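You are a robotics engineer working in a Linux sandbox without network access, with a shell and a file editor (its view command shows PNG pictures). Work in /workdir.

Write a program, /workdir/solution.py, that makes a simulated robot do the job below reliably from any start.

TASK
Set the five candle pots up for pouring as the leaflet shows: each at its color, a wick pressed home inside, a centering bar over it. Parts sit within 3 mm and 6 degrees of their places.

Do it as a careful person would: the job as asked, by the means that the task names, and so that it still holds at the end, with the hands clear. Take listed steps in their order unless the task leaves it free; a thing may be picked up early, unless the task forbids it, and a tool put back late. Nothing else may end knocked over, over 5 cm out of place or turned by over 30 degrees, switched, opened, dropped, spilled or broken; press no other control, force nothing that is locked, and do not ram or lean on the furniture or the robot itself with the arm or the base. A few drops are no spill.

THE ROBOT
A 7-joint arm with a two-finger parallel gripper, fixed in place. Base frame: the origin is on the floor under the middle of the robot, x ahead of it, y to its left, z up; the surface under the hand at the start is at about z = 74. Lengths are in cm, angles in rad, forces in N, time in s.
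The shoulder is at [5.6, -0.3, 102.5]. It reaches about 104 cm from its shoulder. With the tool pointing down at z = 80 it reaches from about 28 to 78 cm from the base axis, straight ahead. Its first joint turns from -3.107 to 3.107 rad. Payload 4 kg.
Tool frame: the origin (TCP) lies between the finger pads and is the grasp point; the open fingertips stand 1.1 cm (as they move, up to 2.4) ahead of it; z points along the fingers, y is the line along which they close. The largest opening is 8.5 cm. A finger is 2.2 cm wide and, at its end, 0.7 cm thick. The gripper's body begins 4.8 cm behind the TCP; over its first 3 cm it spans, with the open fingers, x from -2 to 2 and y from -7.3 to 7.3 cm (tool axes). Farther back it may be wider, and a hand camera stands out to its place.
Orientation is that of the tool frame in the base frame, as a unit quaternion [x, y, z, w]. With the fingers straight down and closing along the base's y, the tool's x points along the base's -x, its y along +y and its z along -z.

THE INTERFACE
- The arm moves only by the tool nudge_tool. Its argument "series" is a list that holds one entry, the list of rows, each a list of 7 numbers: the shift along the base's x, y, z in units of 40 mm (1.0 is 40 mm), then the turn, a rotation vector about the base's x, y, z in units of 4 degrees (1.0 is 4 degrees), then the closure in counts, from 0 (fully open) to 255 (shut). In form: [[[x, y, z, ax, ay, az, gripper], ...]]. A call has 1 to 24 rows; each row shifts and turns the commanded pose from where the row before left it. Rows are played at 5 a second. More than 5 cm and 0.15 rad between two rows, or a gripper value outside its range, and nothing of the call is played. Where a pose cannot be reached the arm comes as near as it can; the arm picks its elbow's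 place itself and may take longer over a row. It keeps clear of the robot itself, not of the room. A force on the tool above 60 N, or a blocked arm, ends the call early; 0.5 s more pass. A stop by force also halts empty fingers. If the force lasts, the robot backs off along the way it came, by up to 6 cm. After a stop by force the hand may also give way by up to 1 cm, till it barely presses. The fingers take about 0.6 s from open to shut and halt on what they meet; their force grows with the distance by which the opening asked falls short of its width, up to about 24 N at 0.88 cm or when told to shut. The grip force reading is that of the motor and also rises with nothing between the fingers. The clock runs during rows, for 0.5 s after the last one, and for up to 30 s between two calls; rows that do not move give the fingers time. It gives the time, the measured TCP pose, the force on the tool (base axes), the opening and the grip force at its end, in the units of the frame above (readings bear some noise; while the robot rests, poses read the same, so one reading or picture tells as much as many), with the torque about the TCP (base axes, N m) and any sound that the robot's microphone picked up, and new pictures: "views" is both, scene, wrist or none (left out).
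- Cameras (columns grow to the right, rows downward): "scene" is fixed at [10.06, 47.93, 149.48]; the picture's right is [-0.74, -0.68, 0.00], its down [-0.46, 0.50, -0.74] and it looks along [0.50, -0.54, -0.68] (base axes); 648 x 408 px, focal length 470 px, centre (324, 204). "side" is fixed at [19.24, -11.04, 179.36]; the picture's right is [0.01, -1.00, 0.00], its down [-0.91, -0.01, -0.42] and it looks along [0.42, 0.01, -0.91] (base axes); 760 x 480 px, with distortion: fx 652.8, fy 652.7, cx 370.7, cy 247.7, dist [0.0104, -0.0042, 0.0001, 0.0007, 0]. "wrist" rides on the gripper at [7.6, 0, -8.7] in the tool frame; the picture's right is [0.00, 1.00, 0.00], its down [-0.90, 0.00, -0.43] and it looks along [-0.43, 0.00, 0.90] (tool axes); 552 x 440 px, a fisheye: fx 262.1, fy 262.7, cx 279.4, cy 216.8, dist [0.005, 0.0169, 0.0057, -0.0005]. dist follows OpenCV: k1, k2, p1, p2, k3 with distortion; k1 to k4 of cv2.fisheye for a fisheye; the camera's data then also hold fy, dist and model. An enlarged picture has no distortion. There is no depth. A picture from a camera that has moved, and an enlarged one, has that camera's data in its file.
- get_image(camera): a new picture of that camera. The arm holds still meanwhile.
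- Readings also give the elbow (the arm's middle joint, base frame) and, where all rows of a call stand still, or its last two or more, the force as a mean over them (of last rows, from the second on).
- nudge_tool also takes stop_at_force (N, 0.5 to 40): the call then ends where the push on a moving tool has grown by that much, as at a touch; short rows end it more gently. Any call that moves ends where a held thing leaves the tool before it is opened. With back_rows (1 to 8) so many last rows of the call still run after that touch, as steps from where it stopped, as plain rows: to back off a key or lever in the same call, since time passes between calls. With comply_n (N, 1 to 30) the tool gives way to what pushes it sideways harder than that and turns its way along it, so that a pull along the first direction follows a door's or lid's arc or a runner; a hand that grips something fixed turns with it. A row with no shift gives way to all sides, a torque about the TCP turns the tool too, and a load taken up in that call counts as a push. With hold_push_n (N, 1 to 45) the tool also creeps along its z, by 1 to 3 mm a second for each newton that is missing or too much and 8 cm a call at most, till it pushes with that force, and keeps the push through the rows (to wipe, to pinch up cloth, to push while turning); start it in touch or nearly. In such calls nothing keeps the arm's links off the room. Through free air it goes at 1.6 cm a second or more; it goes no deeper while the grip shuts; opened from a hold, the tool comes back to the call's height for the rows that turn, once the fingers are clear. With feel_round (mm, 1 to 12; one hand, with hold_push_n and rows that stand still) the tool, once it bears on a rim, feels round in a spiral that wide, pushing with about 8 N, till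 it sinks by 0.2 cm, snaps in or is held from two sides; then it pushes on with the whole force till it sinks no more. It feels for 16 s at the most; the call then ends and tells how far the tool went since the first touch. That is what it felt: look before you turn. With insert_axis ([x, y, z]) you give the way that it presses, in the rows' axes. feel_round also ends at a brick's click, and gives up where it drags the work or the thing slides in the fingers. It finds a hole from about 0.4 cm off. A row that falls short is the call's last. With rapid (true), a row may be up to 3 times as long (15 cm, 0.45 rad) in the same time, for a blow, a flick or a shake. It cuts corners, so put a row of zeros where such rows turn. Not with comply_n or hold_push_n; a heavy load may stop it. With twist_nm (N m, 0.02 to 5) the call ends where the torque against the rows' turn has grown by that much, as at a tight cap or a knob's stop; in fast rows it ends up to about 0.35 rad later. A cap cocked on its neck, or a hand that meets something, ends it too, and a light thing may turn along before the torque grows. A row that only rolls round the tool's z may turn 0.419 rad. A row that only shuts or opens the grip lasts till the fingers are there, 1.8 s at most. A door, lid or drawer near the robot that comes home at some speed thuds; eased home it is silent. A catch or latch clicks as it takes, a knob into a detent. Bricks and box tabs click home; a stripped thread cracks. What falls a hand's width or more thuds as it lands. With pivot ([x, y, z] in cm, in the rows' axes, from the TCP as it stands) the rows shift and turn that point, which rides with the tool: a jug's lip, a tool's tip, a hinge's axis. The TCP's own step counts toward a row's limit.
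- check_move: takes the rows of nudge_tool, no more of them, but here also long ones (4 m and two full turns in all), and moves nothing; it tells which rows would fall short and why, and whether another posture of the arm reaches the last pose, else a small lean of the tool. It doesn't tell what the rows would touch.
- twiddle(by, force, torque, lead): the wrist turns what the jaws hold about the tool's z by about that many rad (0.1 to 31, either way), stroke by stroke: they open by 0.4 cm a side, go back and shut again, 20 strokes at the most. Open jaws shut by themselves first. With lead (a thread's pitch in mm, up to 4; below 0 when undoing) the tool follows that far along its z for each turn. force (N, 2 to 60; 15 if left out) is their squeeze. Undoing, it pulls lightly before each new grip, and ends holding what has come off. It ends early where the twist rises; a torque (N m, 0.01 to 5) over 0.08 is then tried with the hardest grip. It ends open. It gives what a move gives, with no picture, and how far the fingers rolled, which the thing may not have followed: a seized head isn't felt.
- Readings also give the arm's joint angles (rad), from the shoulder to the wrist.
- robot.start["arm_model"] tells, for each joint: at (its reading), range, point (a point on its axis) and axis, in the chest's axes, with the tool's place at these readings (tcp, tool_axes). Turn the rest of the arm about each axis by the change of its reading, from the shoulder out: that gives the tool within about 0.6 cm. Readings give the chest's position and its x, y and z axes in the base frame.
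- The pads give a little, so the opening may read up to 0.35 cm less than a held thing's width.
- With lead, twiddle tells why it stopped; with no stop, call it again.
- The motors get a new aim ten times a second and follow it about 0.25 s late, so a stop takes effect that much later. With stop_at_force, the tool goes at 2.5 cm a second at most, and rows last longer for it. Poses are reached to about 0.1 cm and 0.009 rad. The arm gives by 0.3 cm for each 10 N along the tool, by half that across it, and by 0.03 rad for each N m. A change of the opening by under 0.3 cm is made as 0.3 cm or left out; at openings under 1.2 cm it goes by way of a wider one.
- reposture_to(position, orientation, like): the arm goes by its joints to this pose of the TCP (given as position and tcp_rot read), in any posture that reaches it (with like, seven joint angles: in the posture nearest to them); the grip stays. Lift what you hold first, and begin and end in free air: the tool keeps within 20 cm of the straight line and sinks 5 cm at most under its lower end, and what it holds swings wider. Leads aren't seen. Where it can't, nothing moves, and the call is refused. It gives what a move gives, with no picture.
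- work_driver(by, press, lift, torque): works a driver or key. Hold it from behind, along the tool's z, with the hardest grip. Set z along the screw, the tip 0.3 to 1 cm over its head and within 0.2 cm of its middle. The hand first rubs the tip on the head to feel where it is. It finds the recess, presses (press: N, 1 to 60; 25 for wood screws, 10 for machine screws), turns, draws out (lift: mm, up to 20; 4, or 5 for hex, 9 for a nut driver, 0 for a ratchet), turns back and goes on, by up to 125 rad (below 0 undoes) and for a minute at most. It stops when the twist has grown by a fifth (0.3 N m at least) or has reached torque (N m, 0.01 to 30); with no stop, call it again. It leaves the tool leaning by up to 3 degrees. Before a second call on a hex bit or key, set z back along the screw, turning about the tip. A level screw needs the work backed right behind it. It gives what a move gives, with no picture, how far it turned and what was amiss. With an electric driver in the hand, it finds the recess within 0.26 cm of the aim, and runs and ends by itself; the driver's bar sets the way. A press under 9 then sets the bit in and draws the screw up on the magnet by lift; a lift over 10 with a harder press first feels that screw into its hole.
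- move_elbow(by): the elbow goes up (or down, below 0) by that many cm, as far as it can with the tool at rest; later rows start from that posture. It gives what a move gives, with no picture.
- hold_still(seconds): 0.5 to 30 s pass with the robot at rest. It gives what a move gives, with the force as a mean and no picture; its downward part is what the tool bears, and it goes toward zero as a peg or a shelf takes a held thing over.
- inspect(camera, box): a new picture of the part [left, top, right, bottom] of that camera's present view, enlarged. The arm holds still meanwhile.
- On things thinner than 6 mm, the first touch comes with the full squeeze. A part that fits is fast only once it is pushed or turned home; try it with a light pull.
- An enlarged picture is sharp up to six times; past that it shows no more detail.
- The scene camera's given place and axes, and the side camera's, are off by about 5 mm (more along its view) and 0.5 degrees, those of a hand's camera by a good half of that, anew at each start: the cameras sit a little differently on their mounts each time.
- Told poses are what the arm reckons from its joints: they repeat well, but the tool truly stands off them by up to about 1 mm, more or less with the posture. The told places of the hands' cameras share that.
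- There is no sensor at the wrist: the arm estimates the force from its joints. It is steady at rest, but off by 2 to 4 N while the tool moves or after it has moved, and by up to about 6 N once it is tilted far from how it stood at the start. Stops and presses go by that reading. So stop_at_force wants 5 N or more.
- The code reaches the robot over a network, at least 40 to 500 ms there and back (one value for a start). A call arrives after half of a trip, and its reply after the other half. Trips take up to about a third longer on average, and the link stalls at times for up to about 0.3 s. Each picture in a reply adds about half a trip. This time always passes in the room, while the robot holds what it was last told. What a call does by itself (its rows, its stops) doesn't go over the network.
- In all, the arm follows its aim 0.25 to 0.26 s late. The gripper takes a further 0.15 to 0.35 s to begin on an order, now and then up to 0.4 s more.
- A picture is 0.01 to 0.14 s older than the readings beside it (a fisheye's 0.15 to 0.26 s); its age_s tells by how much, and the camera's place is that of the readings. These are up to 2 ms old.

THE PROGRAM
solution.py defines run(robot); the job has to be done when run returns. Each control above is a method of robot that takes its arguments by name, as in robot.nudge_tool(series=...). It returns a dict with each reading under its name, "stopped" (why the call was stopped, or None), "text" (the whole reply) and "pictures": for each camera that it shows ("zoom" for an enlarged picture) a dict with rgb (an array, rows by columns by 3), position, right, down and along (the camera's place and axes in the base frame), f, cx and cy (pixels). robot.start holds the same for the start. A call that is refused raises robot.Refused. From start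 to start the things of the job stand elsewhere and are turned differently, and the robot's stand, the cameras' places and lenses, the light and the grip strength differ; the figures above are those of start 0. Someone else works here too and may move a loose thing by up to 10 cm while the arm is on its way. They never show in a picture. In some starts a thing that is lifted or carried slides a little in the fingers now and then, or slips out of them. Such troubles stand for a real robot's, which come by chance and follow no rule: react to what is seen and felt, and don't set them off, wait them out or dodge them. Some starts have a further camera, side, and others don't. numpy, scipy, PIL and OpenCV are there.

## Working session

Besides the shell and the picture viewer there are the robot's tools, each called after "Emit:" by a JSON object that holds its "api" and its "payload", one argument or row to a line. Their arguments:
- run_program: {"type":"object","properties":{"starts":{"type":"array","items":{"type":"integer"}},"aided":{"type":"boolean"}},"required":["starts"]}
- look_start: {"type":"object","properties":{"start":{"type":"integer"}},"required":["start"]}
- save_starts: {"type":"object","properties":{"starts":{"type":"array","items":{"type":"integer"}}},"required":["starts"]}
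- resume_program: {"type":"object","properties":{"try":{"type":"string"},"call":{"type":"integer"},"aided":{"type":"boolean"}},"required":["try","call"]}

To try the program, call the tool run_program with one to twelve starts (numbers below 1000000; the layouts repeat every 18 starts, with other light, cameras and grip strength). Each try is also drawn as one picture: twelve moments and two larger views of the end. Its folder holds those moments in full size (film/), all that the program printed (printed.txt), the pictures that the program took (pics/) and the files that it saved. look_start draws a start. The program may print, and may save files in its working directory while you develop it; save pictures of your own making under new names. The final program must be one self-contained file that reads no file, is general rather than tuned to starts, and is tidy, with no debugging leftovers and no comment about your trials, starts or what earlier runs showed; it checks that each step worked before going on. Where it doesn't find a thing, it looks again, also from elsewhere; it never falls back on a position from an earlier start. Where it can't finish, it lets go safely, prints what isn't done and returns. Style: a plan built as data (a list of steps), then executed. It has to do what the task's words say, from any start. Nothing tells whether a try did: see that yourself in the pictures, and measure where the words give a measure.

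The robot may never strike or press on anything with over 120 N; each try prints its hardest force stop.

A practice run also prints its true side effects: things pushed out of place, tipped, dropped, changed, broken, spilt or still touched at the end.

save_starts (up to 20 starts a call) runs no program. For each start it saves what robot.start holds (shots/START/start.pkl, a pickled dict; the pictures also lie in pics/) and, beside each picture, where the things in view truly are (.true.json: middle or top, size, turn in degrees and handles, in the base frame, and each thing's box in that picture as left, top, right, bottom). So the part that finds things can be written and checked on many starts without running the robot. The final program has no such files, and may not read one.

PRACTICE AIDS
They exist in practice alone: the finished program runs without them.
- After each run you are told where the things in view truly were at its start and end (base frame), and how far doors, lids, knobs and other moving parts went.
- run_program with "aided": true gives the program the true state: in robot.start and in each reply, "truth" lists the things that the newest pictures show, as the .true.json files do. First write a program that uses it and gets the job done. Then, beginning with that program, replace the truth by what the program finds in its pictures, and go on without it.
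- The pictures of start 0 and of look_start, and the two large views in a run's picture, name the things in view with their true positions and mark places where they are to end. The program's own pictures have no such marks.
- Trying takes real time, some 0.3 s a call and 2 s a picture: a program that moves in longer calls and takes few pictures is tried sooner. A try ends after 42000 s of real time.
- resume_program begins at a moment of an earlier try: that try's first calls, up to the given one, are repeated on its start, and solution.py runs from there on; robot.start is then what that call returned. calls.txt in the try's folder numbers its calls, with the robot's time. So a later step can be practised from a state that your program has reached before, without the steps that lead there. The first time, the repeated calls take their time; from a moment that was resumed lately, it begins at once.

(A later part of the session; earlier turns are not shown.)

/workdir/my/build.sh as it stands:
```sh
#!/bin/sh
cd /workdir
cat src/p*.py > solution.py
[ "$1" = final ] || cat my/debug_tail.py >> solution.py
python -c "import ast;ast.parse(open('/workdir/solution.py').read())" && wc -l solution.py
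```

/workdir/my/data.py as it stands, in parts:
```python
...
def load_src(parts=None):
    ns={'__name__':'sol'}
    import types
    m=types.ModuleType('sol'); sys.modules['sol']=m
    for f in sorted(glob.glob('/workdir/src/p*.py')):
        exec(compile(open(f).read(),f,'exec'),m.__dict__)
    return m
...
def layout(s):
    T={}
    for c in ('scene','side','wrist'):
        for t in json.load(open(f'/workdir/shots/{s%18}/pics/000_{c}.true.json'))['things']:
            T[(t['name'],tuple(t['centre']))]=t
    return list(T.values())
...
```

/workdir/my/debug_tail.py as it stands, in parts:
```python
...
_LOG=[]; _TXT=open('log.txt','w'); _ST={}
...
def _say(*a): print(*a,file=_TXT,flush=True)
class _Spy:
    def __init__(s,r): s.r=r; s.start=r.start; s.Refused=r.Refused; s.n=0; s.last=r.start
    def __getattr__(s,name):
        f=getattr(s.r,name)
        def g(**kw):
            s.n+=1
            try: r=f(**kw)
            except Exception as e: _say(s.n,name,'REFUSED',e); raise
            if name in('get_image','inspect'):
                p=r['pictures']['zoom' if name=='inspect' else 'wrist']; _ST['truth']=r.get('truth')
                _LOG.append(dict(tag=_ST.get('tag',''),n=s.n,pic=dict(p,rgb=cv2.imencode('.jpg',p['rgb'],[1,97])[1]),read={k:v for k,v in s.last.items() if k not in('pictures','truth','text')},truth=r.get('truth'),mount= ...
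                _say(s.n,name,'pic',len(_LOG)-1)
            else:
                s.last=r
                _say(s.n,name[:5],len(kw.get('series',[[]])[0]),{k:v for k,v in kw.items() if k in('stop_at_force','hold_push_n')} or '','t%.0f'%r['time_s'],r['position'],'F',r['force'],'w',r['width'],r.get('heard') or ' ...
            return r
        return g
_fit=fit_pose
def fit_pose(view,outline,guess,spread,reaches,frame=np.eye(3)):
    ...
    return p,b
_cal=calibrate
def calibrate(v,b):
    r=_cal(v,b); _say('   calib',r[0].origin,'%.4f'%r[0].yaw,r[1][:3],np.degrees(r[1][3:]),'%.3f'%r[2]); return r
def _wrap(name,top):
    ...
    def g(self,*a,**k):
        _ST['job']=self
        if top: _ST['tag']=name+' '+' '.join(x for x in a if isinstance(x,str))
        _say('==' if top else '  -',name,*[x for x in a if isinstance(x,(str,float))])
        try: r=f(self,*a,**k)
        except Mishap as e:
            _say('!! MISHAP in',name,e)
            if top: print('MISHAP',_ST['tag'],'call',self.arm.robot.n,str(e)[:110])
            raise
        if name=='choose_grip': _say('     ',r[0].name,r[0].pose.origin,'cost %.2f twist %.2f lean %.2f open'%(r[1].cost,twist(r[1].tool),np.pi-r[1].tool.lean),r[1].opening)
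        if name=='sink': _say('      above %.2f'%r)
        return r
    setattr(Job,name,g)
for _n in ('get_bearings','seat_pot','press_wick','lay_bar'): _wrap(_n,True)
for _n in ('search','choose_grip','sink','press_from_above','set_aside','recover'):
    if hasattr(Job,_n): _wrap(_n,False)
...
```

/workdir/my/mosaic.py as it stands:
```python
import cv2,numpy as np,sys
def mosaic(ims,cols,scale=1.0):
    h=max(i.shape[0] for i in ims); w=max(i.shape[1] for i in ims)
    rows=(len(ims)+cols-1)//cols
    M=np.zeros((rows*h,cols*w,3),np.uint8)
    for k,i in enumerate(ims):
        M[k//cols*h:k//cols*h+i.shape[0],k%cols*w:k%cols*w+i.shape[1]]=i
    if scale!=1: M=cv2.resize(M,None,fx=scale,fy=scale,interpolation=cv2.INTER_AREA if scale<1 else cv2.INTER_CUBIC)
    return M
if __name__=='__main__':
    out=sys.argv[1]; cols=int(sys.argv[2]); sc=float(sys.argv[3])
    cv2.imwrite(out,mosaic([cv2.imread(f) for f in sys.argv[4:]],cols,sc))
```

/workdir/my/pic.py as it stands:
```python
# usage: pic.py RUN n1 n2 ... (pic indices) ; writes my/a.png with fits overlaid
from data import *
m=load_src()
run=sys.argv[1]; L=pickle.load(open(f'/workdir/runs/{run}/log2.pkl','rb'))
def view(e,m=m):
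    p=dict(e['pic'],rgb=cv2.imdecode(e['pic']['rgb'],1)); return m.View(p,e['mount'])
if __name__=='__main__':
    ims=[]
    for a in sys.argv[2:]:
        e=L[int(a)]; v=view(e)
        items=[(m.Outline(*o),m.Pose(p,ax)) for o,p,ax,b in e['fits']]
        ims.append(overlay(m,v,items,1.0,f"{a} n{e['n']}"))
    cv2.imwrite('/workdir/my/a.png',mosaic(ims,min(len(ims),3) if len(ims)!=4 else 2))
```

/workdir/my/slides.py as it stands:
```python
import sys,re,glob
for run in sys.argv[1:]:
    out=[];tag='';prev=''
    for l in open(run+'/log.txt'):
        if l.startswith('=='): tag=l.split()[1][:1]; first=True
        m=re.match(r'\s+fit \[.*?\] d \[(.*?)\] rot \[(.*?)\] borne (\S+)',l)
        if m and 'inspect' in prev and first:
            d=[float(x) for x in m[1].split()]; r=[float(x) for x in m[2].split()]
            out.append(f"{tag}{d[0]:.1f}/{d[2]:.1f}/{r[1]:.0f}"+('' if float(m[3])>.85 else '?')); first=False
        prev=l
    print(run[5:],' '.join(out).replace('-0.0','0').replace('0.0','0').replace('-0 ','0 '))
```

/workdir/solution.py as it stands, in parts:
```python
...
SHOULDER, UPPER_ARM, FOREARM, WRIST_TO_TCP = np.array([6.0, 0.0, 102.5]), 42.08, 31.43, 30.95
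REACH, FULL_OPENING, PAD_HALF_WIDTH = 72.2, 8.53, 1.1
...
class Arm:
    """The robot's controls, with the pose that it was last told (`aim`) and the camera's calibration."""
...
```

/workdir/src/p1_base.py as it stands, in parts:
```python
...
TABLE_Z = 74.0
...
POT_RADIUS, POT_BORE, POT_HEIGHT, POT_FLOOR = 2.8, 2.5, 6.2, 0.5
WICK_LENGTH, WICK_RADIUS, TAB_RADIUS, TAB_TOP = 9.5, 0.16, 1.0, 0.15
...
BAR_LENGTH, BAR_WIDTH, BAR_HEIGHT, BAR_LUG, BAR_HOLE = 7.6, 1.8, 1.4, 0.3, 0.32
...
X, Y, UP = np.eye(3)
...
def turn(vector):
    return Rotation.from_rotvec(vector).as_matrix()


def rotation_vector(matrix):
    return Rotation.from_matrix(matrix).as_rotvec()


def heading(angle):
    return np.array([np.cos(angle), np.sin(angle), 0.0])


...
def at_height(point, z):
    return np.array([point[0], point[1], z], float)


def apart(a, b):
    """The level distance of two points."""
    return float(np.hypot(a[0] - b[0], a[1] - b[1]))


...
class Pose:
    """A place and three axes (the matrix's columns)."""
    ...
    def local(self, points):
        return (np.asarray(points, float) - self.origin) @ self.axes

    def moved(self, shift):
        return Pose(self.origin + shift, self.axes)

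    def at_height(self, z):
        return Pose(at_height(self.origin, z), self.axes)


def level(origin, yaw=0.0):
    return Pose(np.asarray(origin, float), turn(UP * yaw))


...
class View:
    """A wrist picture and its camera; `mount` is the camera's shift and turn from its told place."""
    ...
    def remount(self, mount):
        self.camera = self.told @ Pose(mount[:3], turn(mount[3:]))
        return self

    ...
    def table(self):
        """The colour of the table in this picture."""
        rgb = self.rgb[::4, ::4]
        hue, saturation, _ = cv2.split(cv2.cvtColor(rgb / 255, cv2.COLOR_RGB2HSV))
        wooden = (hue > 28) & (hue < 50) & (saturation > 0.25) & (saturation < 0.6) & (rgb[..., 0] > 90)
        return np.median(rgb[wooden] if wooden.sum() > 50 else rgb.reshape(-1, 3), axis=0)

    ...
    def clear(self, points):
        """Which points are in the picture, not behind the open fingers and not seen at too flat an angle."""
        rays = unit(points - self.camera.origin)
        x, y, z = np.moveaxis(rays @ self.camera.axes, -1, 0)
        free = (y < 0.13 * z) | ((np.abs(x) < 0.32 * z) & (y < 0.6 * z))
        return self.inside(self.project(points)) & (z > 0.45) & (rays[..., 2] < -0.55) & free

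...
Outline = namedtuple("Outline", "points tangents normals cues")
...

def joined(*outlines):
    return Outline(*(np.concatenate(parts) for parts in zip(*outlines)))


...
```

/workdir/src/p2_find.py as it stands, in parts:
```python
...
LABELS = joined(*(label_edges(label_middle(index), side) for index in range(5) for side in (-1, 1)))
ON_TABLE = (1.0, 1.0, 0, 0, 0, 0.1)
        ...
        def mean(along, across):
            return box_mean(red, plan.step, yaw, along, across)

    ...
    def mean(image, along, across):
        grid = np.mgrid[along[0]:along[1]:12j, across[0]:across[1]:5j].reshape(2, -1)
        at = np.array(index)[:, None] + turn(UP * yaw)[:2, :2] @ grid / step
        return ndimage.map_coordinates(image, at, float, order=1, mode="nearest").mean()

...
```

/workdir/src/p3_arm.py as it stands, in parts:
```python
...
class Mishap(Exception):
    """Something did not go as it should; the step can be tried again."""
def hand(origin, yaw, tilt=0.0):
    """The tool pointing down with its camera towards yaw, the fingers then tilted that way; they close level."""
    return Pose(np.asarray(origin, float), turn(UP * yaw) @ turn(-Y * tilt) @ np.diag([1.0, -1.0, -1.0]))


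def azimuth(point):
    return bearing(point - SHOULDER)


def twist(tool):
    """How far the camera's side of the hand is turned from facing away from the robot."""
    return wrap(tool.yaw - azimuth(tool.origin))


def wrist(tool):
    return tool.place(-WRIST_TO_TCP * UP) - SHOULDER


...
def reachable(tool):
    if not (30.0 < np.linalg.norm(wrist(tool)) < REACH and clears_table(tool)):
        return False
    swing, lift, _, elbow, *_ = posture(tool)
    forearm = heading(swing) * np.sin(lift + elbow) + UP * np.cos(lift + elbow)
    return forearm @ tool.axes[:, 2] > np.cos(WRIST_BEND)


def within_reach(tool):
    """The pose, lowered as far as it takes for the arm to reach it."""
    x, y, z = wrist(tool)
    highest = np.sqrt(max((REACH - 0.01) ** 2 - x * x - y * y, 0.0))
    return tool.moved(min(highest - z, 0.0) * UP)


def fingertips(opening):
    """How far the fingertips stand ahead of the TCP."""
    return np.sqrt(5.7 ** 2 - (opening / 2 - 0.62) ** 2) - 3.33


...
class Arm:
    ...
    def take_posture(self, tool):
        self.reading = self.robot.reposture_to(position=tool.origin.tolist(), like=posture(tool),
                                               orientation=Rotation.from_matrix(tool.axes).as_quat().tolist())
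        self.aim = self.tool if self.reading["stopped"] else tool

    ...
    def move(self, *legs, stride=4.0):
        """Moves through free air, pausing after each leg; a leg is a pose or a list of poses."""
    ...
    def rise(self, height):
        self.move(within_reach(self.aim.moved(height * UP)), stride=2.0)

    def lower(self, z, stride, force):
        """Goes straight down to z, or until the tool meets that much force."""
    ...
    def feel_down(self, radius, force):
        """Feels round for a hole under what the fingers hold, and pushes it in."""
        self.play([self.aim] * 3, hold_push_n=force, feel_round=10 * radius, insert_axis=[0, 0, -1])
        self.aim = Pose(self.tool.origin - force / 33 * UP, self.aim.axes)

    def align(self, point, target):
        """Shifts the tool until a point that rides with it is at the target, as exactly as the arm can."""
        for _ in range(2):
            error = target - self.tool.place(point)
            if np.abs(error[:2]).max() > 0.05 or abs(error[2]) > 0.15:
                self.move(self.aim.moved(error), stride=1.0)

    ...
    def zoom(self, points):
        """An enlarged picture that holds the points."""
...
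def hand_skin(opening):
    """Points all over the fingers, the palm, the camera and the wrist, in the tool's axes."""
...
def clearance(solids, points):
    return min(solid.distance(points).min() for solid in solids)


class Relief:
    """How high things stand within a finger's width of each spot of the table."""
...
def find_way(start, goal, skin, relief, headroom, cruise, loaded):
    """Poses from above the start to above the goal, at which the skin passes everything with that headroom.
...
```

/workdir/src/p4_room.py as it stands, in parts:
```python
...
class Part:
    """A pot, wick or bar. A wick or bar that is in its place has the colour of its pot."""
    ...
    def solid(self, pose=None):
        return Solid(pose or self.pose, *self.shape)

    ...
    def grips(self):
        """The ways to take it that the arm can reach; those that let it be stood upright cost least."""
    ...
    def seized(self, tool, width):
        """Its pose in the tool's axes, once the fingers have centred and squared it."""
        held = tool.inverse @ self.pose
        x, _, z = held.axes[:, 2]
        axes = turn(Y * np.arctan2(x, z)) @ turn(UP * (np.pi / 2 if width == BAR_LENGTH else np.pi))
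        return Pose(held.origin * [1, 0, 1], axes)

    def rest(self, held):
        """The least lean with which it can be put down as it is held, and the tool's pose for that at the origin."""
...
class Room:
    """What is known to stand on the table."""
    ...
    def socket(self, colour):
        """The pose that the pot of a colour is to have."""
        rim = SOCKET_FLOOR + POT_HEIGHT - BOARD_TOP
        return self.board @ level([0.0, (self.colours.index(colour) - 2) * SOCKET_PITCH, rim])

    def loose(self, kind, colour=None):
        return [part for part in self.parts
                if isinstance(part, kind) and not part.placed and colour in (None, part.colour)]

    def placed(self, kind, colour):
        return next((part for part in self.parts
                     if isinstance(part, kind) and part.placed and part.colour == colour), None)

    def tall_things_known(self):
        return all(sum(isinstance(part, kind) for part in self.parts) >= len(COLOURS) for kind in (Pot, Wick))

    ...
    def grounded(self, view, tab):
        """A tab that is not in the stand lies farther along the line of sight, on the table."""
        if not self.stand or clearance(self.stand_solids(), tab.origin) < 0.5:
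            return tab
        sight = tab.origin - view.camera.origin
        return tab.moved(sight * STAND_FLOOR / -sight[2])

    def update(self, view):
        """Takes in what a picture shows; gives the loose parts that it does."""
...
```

```bash
cd /workdir && python - <<'E'
p='/workdir/src/p1_base.py'; s=open(p).read()
s=s.replace('''def joined(*outlines):
    return Outline(*(np.concatenate(parts) for parts in zip(*outlines)))''','''def joined(*pieces):
    return type(pieces[0])(*map(np.concatenate, zip(*pieces)))''')
open(p,'w').write(s)
E
cat > src/p6_job.py <<'E'


# ---------------------------------------------------------------- the job

TALLEST = TABLE_Z + 11.0
SURVEY = [(0.0, 48, 0.0), (0.6, 48, 0.0), (0.6, 66, 0.35), (0.0, 66, 0.35), (-0.6, 66, 0.35), (-0.6, 48, 0.0)]
CALIBRATION = [(-12, 14, 0, 0), (0, 14, 0, 0), (12, 14, 0, 0), (4, 18, -1.3, 0), (-4, 18, 1.3, 0), (0, 14, 0, 0.5)]
IN_HAND = (0.4, 0.25, 0.4, 0.01, 0.06, 0.015)
UPRIGHT = (0.5, 0.5, 0, 0, 0, 0)


def lookout(angle, distance, tilt):
    return hand(at_height(SHOULDER + distance * heading(angle), TABLE_Z + 31), angle, tilt)


class Job:
    """The robot at work. `load` is the part in the fingers, `held` its pose there, `stray` a part that has fallen."""

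    def __init__(self, robot):
        self.arm = Arm(robot)
        self.room = self.load = self.held = self.grip = self.stray = None
        self.checked = set()

    # ---- looking

    def survey(self, places=SURVEY):
        self.arm.opening = FULL_OPENING
        views = []
        for place in places:
            self.arm.move(lookout(*place))
            views.append(self.arm.view())
        return views

    def get_bearings(self, _=None):
        """Finds the board, calibrates the camera on its labels, and maps the table."""
        arm = self.arm
        arm.take_posture(lookout(*SURVEY[0]))
        views = self.survey()
        found = next(filter(None, map(find_board, views)), None)
        if not found:
            raise Mishap("the board is not in sight")
        board, colours = found
        close = []
        for y, height, swing, tilt in CALIBRATION:
            arm.move(hand(board.place([-3.0, y, height]), board.yaw + swing, tilt))
            close.append(arm.zoom(board.place(LABELS.points[np.abs(LABELS.points[:, 1] - y) < 12])))
        board, mount, error = calibrate(close, board)
        if error > 0.06:
            raise Mishap("the labels do not fit the pictures")
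        arm.mount, self.room = mount, Room(board, colours)
        for view in views:
            self.room.update(view.remount(mount))

    def search(self, kind, colour):
        """Maps the loose parts anew; if the one that is wanted stands nowhere, looks for it as a fallen one."""
        room = self.room
        self.arm.opening = FULL_OPENING
        self.travel(lookout(*SURVEY[0]))
        room.parts = [part for part in room.parts if part.placed]
        views = self.survey()
        for view in views:
            room.update(view)
        if not room.loose(kind, colour):
            raise Mishap(f"no {kind.name} is in sight")

    def look_round(self, point):
        """Pictures of a place from several sides."""
        self.arm.opening = FULL_OPENING
        out, views, skin = azimuth(point), [], hand_skin(FULL_OPENING)
        for aside, least_tilt in ((-13, 0.0), (0, -0.3), (13, 0.0), (0, 0.65)):
            poses = (hand(at_height(point + aside * heading(out + np.pi / 2) - 17 * np.tan(tilt) * heading(out),
                                    TABLE_Z + 17), out, tilt) for tilt in np.arange(least_tilt, 1.0, 0.1))
            pose = next((pose for pose in poses
                         if reachable(pose) and clearance(self.room.solids(), pose.place(skin)) > 2.0), None)
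            if pose:
                self.travel(pose)
                views.append(self.arm.view())
        return views

    def measure(self, part, spread, view=None):
        """Corrects the pose of a part from a close picture; tells whether it is there."""
        pose, borne = part.fit([view or self.arm.zoom(part.solid().skin())], part.pose, spread, 0.4)
        if borne.mean() > 0.5:
            part.pose = pose
        return borne.mean() > 0.5

    def check_load(self):
        """Measures how the part lies in the fingers, in which it may have slid down or swung."""
        part, tool = self.load, self.arm.tool
        pads = level(1.5 * UP)
        guesses = [(tool @ pads @ Pose(np.zeros(3), turn(Y * swing)) @ pads.inverse @ self.held).moved(-slide * UP)
                   for swing in (0, 0.08, -0.08, 0.16, -0.16, 0.24, -0.24) for slide in np.arange(0, 2.6, 0.5)]
        outline = part.outline(guesses[0].local(tool.place(self.arm.camera_on_tool.origin)))
        view = self.arm.zoom(np.concatenate([guess.place(outline.points) for guess in guesses[:18]]))
        best, most = None, 0.65
        for guess in guesses:
            pose, borne = part.fit([view], guess, IN_HAND, 0.35, tool.axes)
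            if borne.mean() > most + 0.02:
                best, most = pose, borne.mean()
            if most > 0.88:
                break
        if best is None:
            raise Mishap(f"the {part.name} is not where it should be in the fingers")
        self.held = tool.inverse @ best

    # ---- moving

    def travel(self, goal):
        """Goes to a pose over and past everything; a load is carried low, and over the bare table where it can be."""
        arm, room, part = self.arm, self.room, self.load
        skin, headroom, cruise = hand_skin(max(arm.opening, arm.width)), 1.5, TALLEST + 2.5
        if part:
            skin, headroom = np.concatenate([skin, part.solid(self.held).skin()]), part.headroom
            cruise = TABLE_Z if room.tall_things_known() else cruise
        way = find_way(arm.aim, goal, skin, Relief(room.solids(but=part)), headroom, cruise, bool(part))
        arm.move(way[0], way, goal, stride=3.0 if part else 4.5)

    def tool_for(self, pose):
        """The tool's pose that gives the load this one."""
        return pose @ self.held.inverse

    def hover(self, pose, point):
        """Holds the load at a pose, exactly so for one point of it."""
        self.arm.move(self.tool_for(pose), stride=1.5)
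        self.arm.align(self.held.place(point), pose.place(point))

    def above(self, target):
        return (self.arm.tool @ self.held).origin[2] - target.origin[2]

    def sink(self, target, beyond, stride, force):
        """Lowers the load onto the target; gives how far above it the load is when it stops."""
        self.arm.lower(self.arm.aim.origin[2] - self.above(target) - beyond, stride, force)
        if not self.holding():
            raise Mishap(f"the {self.load.name} has left the fingers")
        return self.above(target)

    # ---- taking and putting down

    def holding(self):
        return self.arm.width > self.grip.width - min(0.4, self.grip.width / 2)

    def choose_grip(self, parts):
        """The part and grip that cost least and have room; failing that, those with the most room."""
        options = sorted(((grip, part) for part in parts for grip in part.grips()), key=lambda option: option[0].cost)
        skins = {opening: hand_skin(opening) for opening in {grip.opening for grip, _ in options}}
        best, least = None, np.inf
        for grip, part in options:
            if grip.cost > least:
                break
            points = grip.tool.place(skins[grip.opening])
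            room = clearance(self.room.solids(but=part), np.concatenate([points, points + 2.5 * UP]))
            cost = grip.cost + 3.0 * max(0.8 - room, 0.0)
            if room > 0.05 and cost < least:
                best, least = (part, grip), cost
        if best is None:
            raise Mishap("there is no room for the fingers")
        return best

    def close_on(self, part, grip):
        """Comes straight down on a part and closes the fingers on it."""
        arm = self.arm
        arm.opening = grip.opening
        arm.move(within_reach(grip.tool.at_height(arm.aim.origin[2])))
        arm.lower(grip.tool.origin[2], 0.5, 8)
        if arm.tool.origin[2] > grip.tool.origin[2] + 0.3:
            raise Mishap(f"the fingers met something above the {part.name}")
        arm.grip(0.0)
        self.grip = grip
        if not self.holding() or arm.width > grip.width + 0.25:
            raise Mishap(f"the fingers did not close on the {part.name}")
        self.load, self.held = part, part.seized(arm.tool, grip.width)

    def take(self, kind, colour=None, choose=list):
        """Finds a loose part, looks at it from close by, and closes the fingers on it."""
        arm, room = self.arm, self.room
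        for _ in range(8):
            if not room.loose(kind, colour):
                self.search(kind, colour)
            part, planned = self.choose_grip(choose(room.loose(kind, colour)))
            arm.opening = FULL_OPENING
            self.travel(within_reach(planned.tool.at_height(TABLE_Z + part.look_from)))
            view = arm.view()
            if part not in room.update(view):
                room.parts.remove(part)
                continue
            self.measure(part, ON_TABLE if kind is Bar else UPRIGHT, view)
            _, grip = self.choose_grip([part])
            if apart(grip.tool.origin, planned.tool.origin) > 2.0 or abs(twist(grip.tool) - twist(planned.tool)) > 0.6:
                continue
            self.close_on(part, grip)
            if grip.width < BAR_LENGTH:
                return part
            self.set_aside()
        raise Mishap(f"no {kind.name} could be taken")

    def let_go(self, rise):
        arm, part = self.arm, self.load
        part.pose = arm.tool @ self.held
        arm.grip(min(self.grip.width + 1.1, FULL_OPENING))
        self.load = None
        arm.rise(rise)

    def set_aside(self):
        """Puts the load down, upright if it can be, on a free spot of the table."""
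        arm, part, solids = self.arm, self.load, self.room.solids(but=self.load)
        _, resting = part.rest(self.held)
        spots = [at_height(SHOULDER + distance * heading(angle), 0.0)
                 for angle in np.arange(-0.9, 0.91, 0.1) for distance in np.arange(40.0, 68.0, 3.0)]
        options = []
        for spot in spots:
            room = clearance(solids, spot + (TABLE_Z + 0.5) * UP)
            for side in np.arange(-1.6, 1.7, 0.4) if spot[0] > 43 and room > 5.5 else ():
                tool = level(spot, azimuth(spot) + side) @ resting
                cost = apart(spot, arm.aim.origin) + 6 * abs(side) + 4 * max(9 - room, 0) + 2 * max(apart(spot, SHOULDER) - 56, 0)
                options.append((cost, tool))
        skin = hand_skin(FULL_OPENING)
        tool = next((tool for _, tool in sorted(options, key=lambda option: option[0])
                     if reachable(tool) and clearance(solids, tool.place(skin)) > 1.5), None)
        if tool is None:
            raise Mishap("there is no free spot")
        self.travel(tool.moved(part.headroom * UP))
        self.sink(tool @ self.held, 0.5, 0.15, 5)
        self.let_go(8.0)

    # ---- after a mishap

    def recover(self):
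        """Gets the hand empty and clear."""
        arm = self.arm
        self.checked.clear()
        arm.play([arm.aim] * 3)
        if self.load:
            self.stray = self.load
            if self.holding():
                self.set_aside()
            else:
                self.load.pose, self.load = arm.tool @ self.held, None
        arm.grip(min(arm.width + 0.8, FULL_OPENING))
        arm.rise(max(TALLEST + 3.0 - arm.aim.origin[2], 0.0))
        if arm.contorted:
            self.travel(lookout(*SURVEY[0]))
            arm.take_posture(lookout(*SURVEY[0]))

    def tidy(self):
        """Finds the stray part and stands it upright on the table."""
        part, self.stray = self.stray, None
        self.room.parts.remove(part)
        views = self.look_round(part.pose.origin)
        for view in views:
            self.room.update(view)

    # ---- the steps

    def seat_pot(self, colour):
        target = self.room.socket(colour)
        pot = self.take(Pot, colour)
        over = target.moved(3.3 * UP)
        self.travel(self.tool_for(over))
        for _ in range(3):
            self.check_load()
            self.hover(target.moved(1.8 * UP), -POT_HEIGHT * UP)
            if self.sink(target, 0.25, 0.2, 6) > 0.4:
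                self.arm.feel_down(0.3, 10)
            if self.above(target) < 0.4:
                break
            self.arm.move(self.tool_for(over), stride=1.5)
        else:
            raise Mishap("the pot does not go into its socket")
        self.let_go(7.0)
        pot.pose = target
        if not self.measure(pot, UPRIGHT) or apart(pot.pose.origin, target.origin) > 0.3:
            self.stray = pot
            raise Mishap("the pot does not sit in its socket")
        pot.placed = True

    def press_wick(self, colour):
        arm, room, pot = self.arm, self.room, self.room.placed(Pot, colour)
        target = pot.pose.moved((POT_FLOOR + TAB_TOP - POT_HEIGHT) * UP)
        wick = self.take(Wick, choose=lambda wicks: [min(wicks, key=lambda w: room.board.local(w.pose.origin)[1])])
        self.travel(self.tool_for(target.moved(9.0 * UP)))
        self.check_load()
        arm.move(self.tool_for(target.moved(7.0 * UP)))
        self.hover(target.moved(0.7 * UP), np.zeros(3))
        arm.heard = ""
        self.sink(target, 0.55, 0.08, 25)
        self.let_go(6.0)
        if "snap" not in arm.heard:
            self.stray = wick
            self.press_from_above(target)
        wick.pose, wick.colour, wick.placed, self.stray = target, colour, True, None
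        self.measure(pot, UPRIGHT)

    def press_from_above(self, target):
        """Presses on the end of a wick with the shut fingers."""
        arm = self.arm
        tip = target.place((WICK_LENGTH - TAB_TOP) * UP)
        arm.grip(0.0)
        arm.move(hand(tip + UP, target.yaw) @ level([0.0, -0.35, -fingertips(0.0)]))
        arm.lower(arm.aim.origin[2] - 2.3, 0.1, 30)
        arm.rise(4.0)
        if "snap" not in arm.heard:
            raise Mishap("the wick did not snap home")

    def lay_bar(self, colour):
        pot = self.room.placed(Pot, colour)
        target = pot.pose.moved((BAR_HEIGHT - BAR_LUG) * UP)
        bar = self.take(Bar)
        over = target.moved(6.0 * UP)
        self.travel(self.tool_for(over))
        for aside in (0 * X, 0.15 * X, -0.15 * X, 0.15 * Y, -0.15 * Y):
            self.check_load()
            self.hover(target.moved(aside + 4.7 * UP), -BAR_HEIGHT * UP)
            if self.sink(target, 0.25, 0.25, 6) < 0.2:
                break
            self.arm.move(self.tool_for(over), stride=1.5)
        else:
            raise Mishap("the bar does not go over the wick")
        self.let_go(7.0)
        if not self.measure(bar, ON_TABLE) or apart(bar.pose.origin, target.origin) > 0.25:
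            self.stray = bar
            raise Mishap("the bar does not sit on its pot")
        bar.colour, bar.placed = colour, True


Step = namedtuple("Step", "colour kind needs action")


def make_plan(room):
    def distance(colour):
        return min((apart(pot.pose.origin, SHOULDER) for pot in room.loose(Pot, colour)), default=np.inf)

    return ([Step(colour, Pot, None, Job.seat_pot) for colour in sorted(room.colours, key=distance)]
            + [Step(colour, Wick, Pot, Job.press_wick) for colour in room.colours]
            + [Step(colour, Bar, Wick, Job.lay_bar) for colour in room.colours[::-1]])


def run(robot):
    job = Job(robot)
    job.get_bearings()
    for step in make_plan(job.room):
        if step.needs and not job.room.placed(step.needs, step.colour):
            continue
        for _ in range(3):
            try:
                if job.stray:
                    job.tidy()
                step.action(job, step.colour)
                break
            except Mishap:
                job.recover()
        else:
            print(f"Not done: {step.colour} {step.kind.name}")
    job.travel(lookout(*SURVEY[0]))
E
python - <<'E'
p='/workdir/my/debug_tail.py'; s=open(p).read()
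i=s.index('_fit=fit_pose'); j=s.index('_cal=calibrate')
s=s[:i]+'''_fit=Part.fit
def _pfit(self,views,guess,spread,reach,frame=np.eye(3)):
    p,b=_fit(self,views,guess,spread,reach,frame)
    if len(views)==1:
        for e in _LOG[::-1][:1]: e['fits'].append((self.name,p.origin,p.axes,b.mean()))
        if _LOG and len(_LOG[-1]['fits'])>1: return p,b
        _say('   fit',p.origin,'d',(p.origin-guess.origin)@frame,'rot',np.degrees(rotation_vector(p.axes@guess.axes.T))@frame,'borne %.2f'%b.mean(),*_truth(self,p))
    return p,b
Part.fit=_pfit
def _truth(part,p):
    k={'wick':'tabbed'}.get(part.name,part.name); mid=part.solid(p).middle
    c=[t for t in _ST.get('truth') or [] if k in t['name']]
    if not c: return ''
    t=min(c,key=lambda t:np.linalg.norm(t['centre']-mid)); return ('err',mid-t['centre'],t['tilt'],t['yaw'])
'''+s[j:]
s=s.replace("if name=='sink': _say('      above %.2f'%r)","""if name=='sink': _say('      above %.2f'%r)
        if name=='check_load' and len(_LOG[-1]['fits'])>1:
            _say('      refit',len(_LOG[-1]['fits']),'best %.2f'%max(f[3] for f in _LOG[-1]['fits']),self.held.origin,*_truth(self.load,self.arm.tool@self.held))
        if name=='locate': _say('      located',a[0].name,a[0].solid().middle,'lean %.0f'%np.degrees(a[0].pose.lean),*_truth(a[0],a[0].pose))""")
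s=s.replace("'press_from_above','set_aside','recover')","'press_from_above','set_aside','recover','tidy','locate','check_load')")
s=s.replace("""        _say('==' if top else '  -',name,*[x for x in a if isinstance(x,(str,float))])
""","""        if name not in('choose_grip','sink','check_load'): _say('==' if top else '  -',name,*[x for x in a if isinstance(x,(str,float))])
""")
s=s.replace("""                _LOG.append(dict(""","""                _LOG.append(dict(room=_snap(),""")
s=s.replace("class _Spy:","""def _snap():
    r=_ST['job'].room; T=lambda p:p and (p.origin,p.axes)
    return r and dict(board=T(r.board),colours=r.colours,stand=T(r.stand),leaflet=T(r.leaflet),parts=[(p.name,T(p.pose),p.colour,p.placed) for p in r.parts])
class _Spy:""")
open(p,'w').write(s)
p='/workdir/my/pic.py'; s=open(p).read()
s=s.replace("items=[(m.Outline(*o),m.Pose(p,ax)) for o,p,ax,b in e['fits']]","items=[({'pot':m.Pot,'wick':m.Wick,'bar':m.Bar}[o].outline(m.Pose(p,ax).local(v.camera.origin)),m.Pose(p,ax)) for o,p,ax,b in sorted(e['fits'],key=lambda f:-f[3])[:1]]")
open(p,'w').write(s)
E
cat > my/t_dry.py <<'E'
# dry run of the planning (no pictures, ideal arm) over the true layouts
from data import *
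import time
m=load_src()
class FakeArm(m.Arm):
    def __init__(s): s.aim=m.lookout(0,48,0); s.opening=8.53; s.heard='snap'; s.rows=0; s.trace=[]; s.w=8.53
    tool=property(lambda s:s.aim); width=property(lambda s:max(s.opening,s.w if s.opening<0.1 else 0))
    def play(s,poses,**o):
        for p in poses:
            assert np.linalg.norm(p.origin-s.aim.origin)<5 and np.linalg.norm(m.rotation_vector(p.axes@s.aim.axes.T))<0.15
            if not m.reachable(p): print('   unreachable row',p.origin,np.linalg.norm(m.wrist(p)))
            s.aim=p; s.trace.append((p,J.load))
        s.rows+=len(poses); s.heard='snap'
    def view(s): return None
def room_of(s):
    T=layout(s); P={}
    import re
    for t in T:
        if not any(t['name']==k[0] and m.apart(t['centre'],k[1])<1 for k in P): P[(t['name'],tuple(t['centre']))]=t
    L=survey(18+s); views=[m.View(e['pic'] if 'pic' in e else e,np.zeros(6)) for e in L] if 0 else None
    return list(P.values())
if __name__=='__main__':
  for s in map(int,sys.argv[1:]):
    L=survey(18+s); pics=[e['pic'] if isinstance(e,dict) else e[1] for e in L]
    views=[m.View(p,np.zeros(6)) for p in pics]
    b,c=next(filter(None,map(m.find_board,views))); room=m.Room(b,c)
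    for v in views: room.update(v)
    J=m.Job.__new__(m.Job); J.arm=FakeArm(); J.room=room; J.load=J.stray=None; J.checked=set()
    room.update=lambda v:list(room.parts); J.measure=lambda *a:True; J.check_load=lambda:None
    co=J.close_on
    def close_on(p,g): J.arm.w=g.width; co(p,g)
    J.close_on=close_on
    t=time.process_time(); n=[len(room.loose(k)) for k in (m.Pot,m.Wick,m.Bar)]
    im=np.full((600,1300,3),255,np.uint8); px=lambda p:(int((62-p[1])*9),int((100-p[0])*9))
    for so in room.solids(): cv2.polylines(im,[cv2.convexHull(np.array([px(p) for p in so.skin()]))],True,(0,0,0))
    for st in m.make_plan(room):
        try: st.action(J,st.colour)
        except m.Mishap as e: print(s,st.colour,st.kind.name,e); J.load=None
    for (a,l),(b,_) in zip(J.arm.trace,J.arm.trace[1:]):
        if l: cv2.line(im,px(a.origin),px(b.origin),tuple(int(x) for x in cv2.applyColorMap(np.uint8([[np.clip((a.origin[2]-76)*14,0,255)]]),cv2.COLORMAP_JET)[0,0]),2)
    cv2.imwrite('a.png',im)
    print(s,n,'rows',J.arm.rows,'cpu %.0f'%(time.process_time()-t))
E
cd my && python -c "
from data import *
L=survey(18); print(type(L[0]), L[0].keys() if isinstance(L[0],dict) else [type(x) for x in L[0]])"; python t_dry.py 0
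```

```text
<class 'dict'> dict_keys(['tag', 'cam', 'box', 'pic', 'read', 'truth'])
0 [5, 5, 5] rows 1389 cpu 4
```

```bash
cd /workdir/my && cp a.png b.png && python t_dry.py 1 2 3 4 5 6 7 8 9 10 11 12 13 14 15 16 17 2>&1 | tail -30
```

```text
1 [5, 5, 5] rows 1295 cpu 4
2 [5, 5, 5] rows 1394 cpu 5
3 [5, 5, 5] rows 1364 cpu 4
4 [5, 5, 5] rows 1339 cpu 4
5 [5, 5, 5] rows 1321 cpu 4
6 [5, 5, 5] rows 1395 cpu 4
7 [5, 5, 6] rows 1373 cpu 5
8 [5, 5, 6] rows 1373 cpu 4
9 [5, 5, 5] rows 1325 cpu 4
10 [5, 5, 5] rows 1300 cpu 4
11 [5, 5, 5] rows 1320 cpu 4
12 [5, 5, 5] rows 1326 cpu 4
13 [5, 5, 5] rows 1297 cpu 4
14 [5, 5, 5] rows 1362 cpu 4
15 [5, 5, 5] rows 1283 cpu 4
16 [5, 5, 5] rows 1407 cpu 4
17 [5, 5, 8] rows 1309 cpu 4
```

View /workdir/my/b.png

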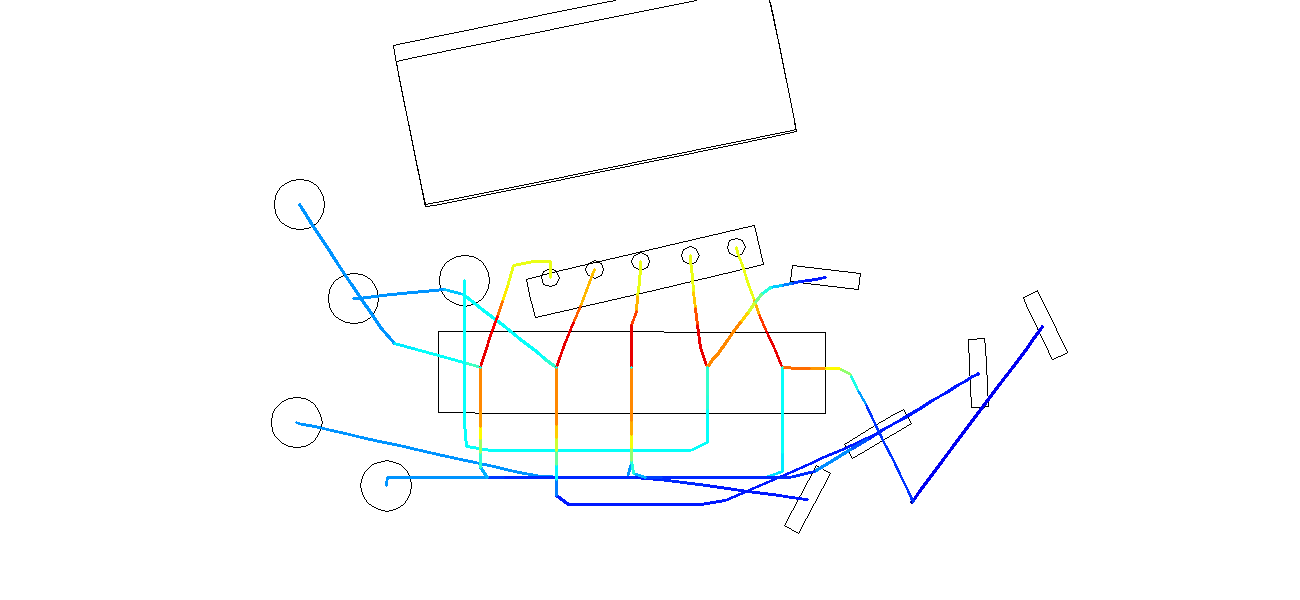

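```bash
cd /workdir && sed -i 's/clearance(self.stand_solids(), tab.origin) < 0.5/clearance(self.stand_solids(), tab.origin) < 1.5/' src/p4_room.py && my/build.sh
```

```text
1424 solution.py
```

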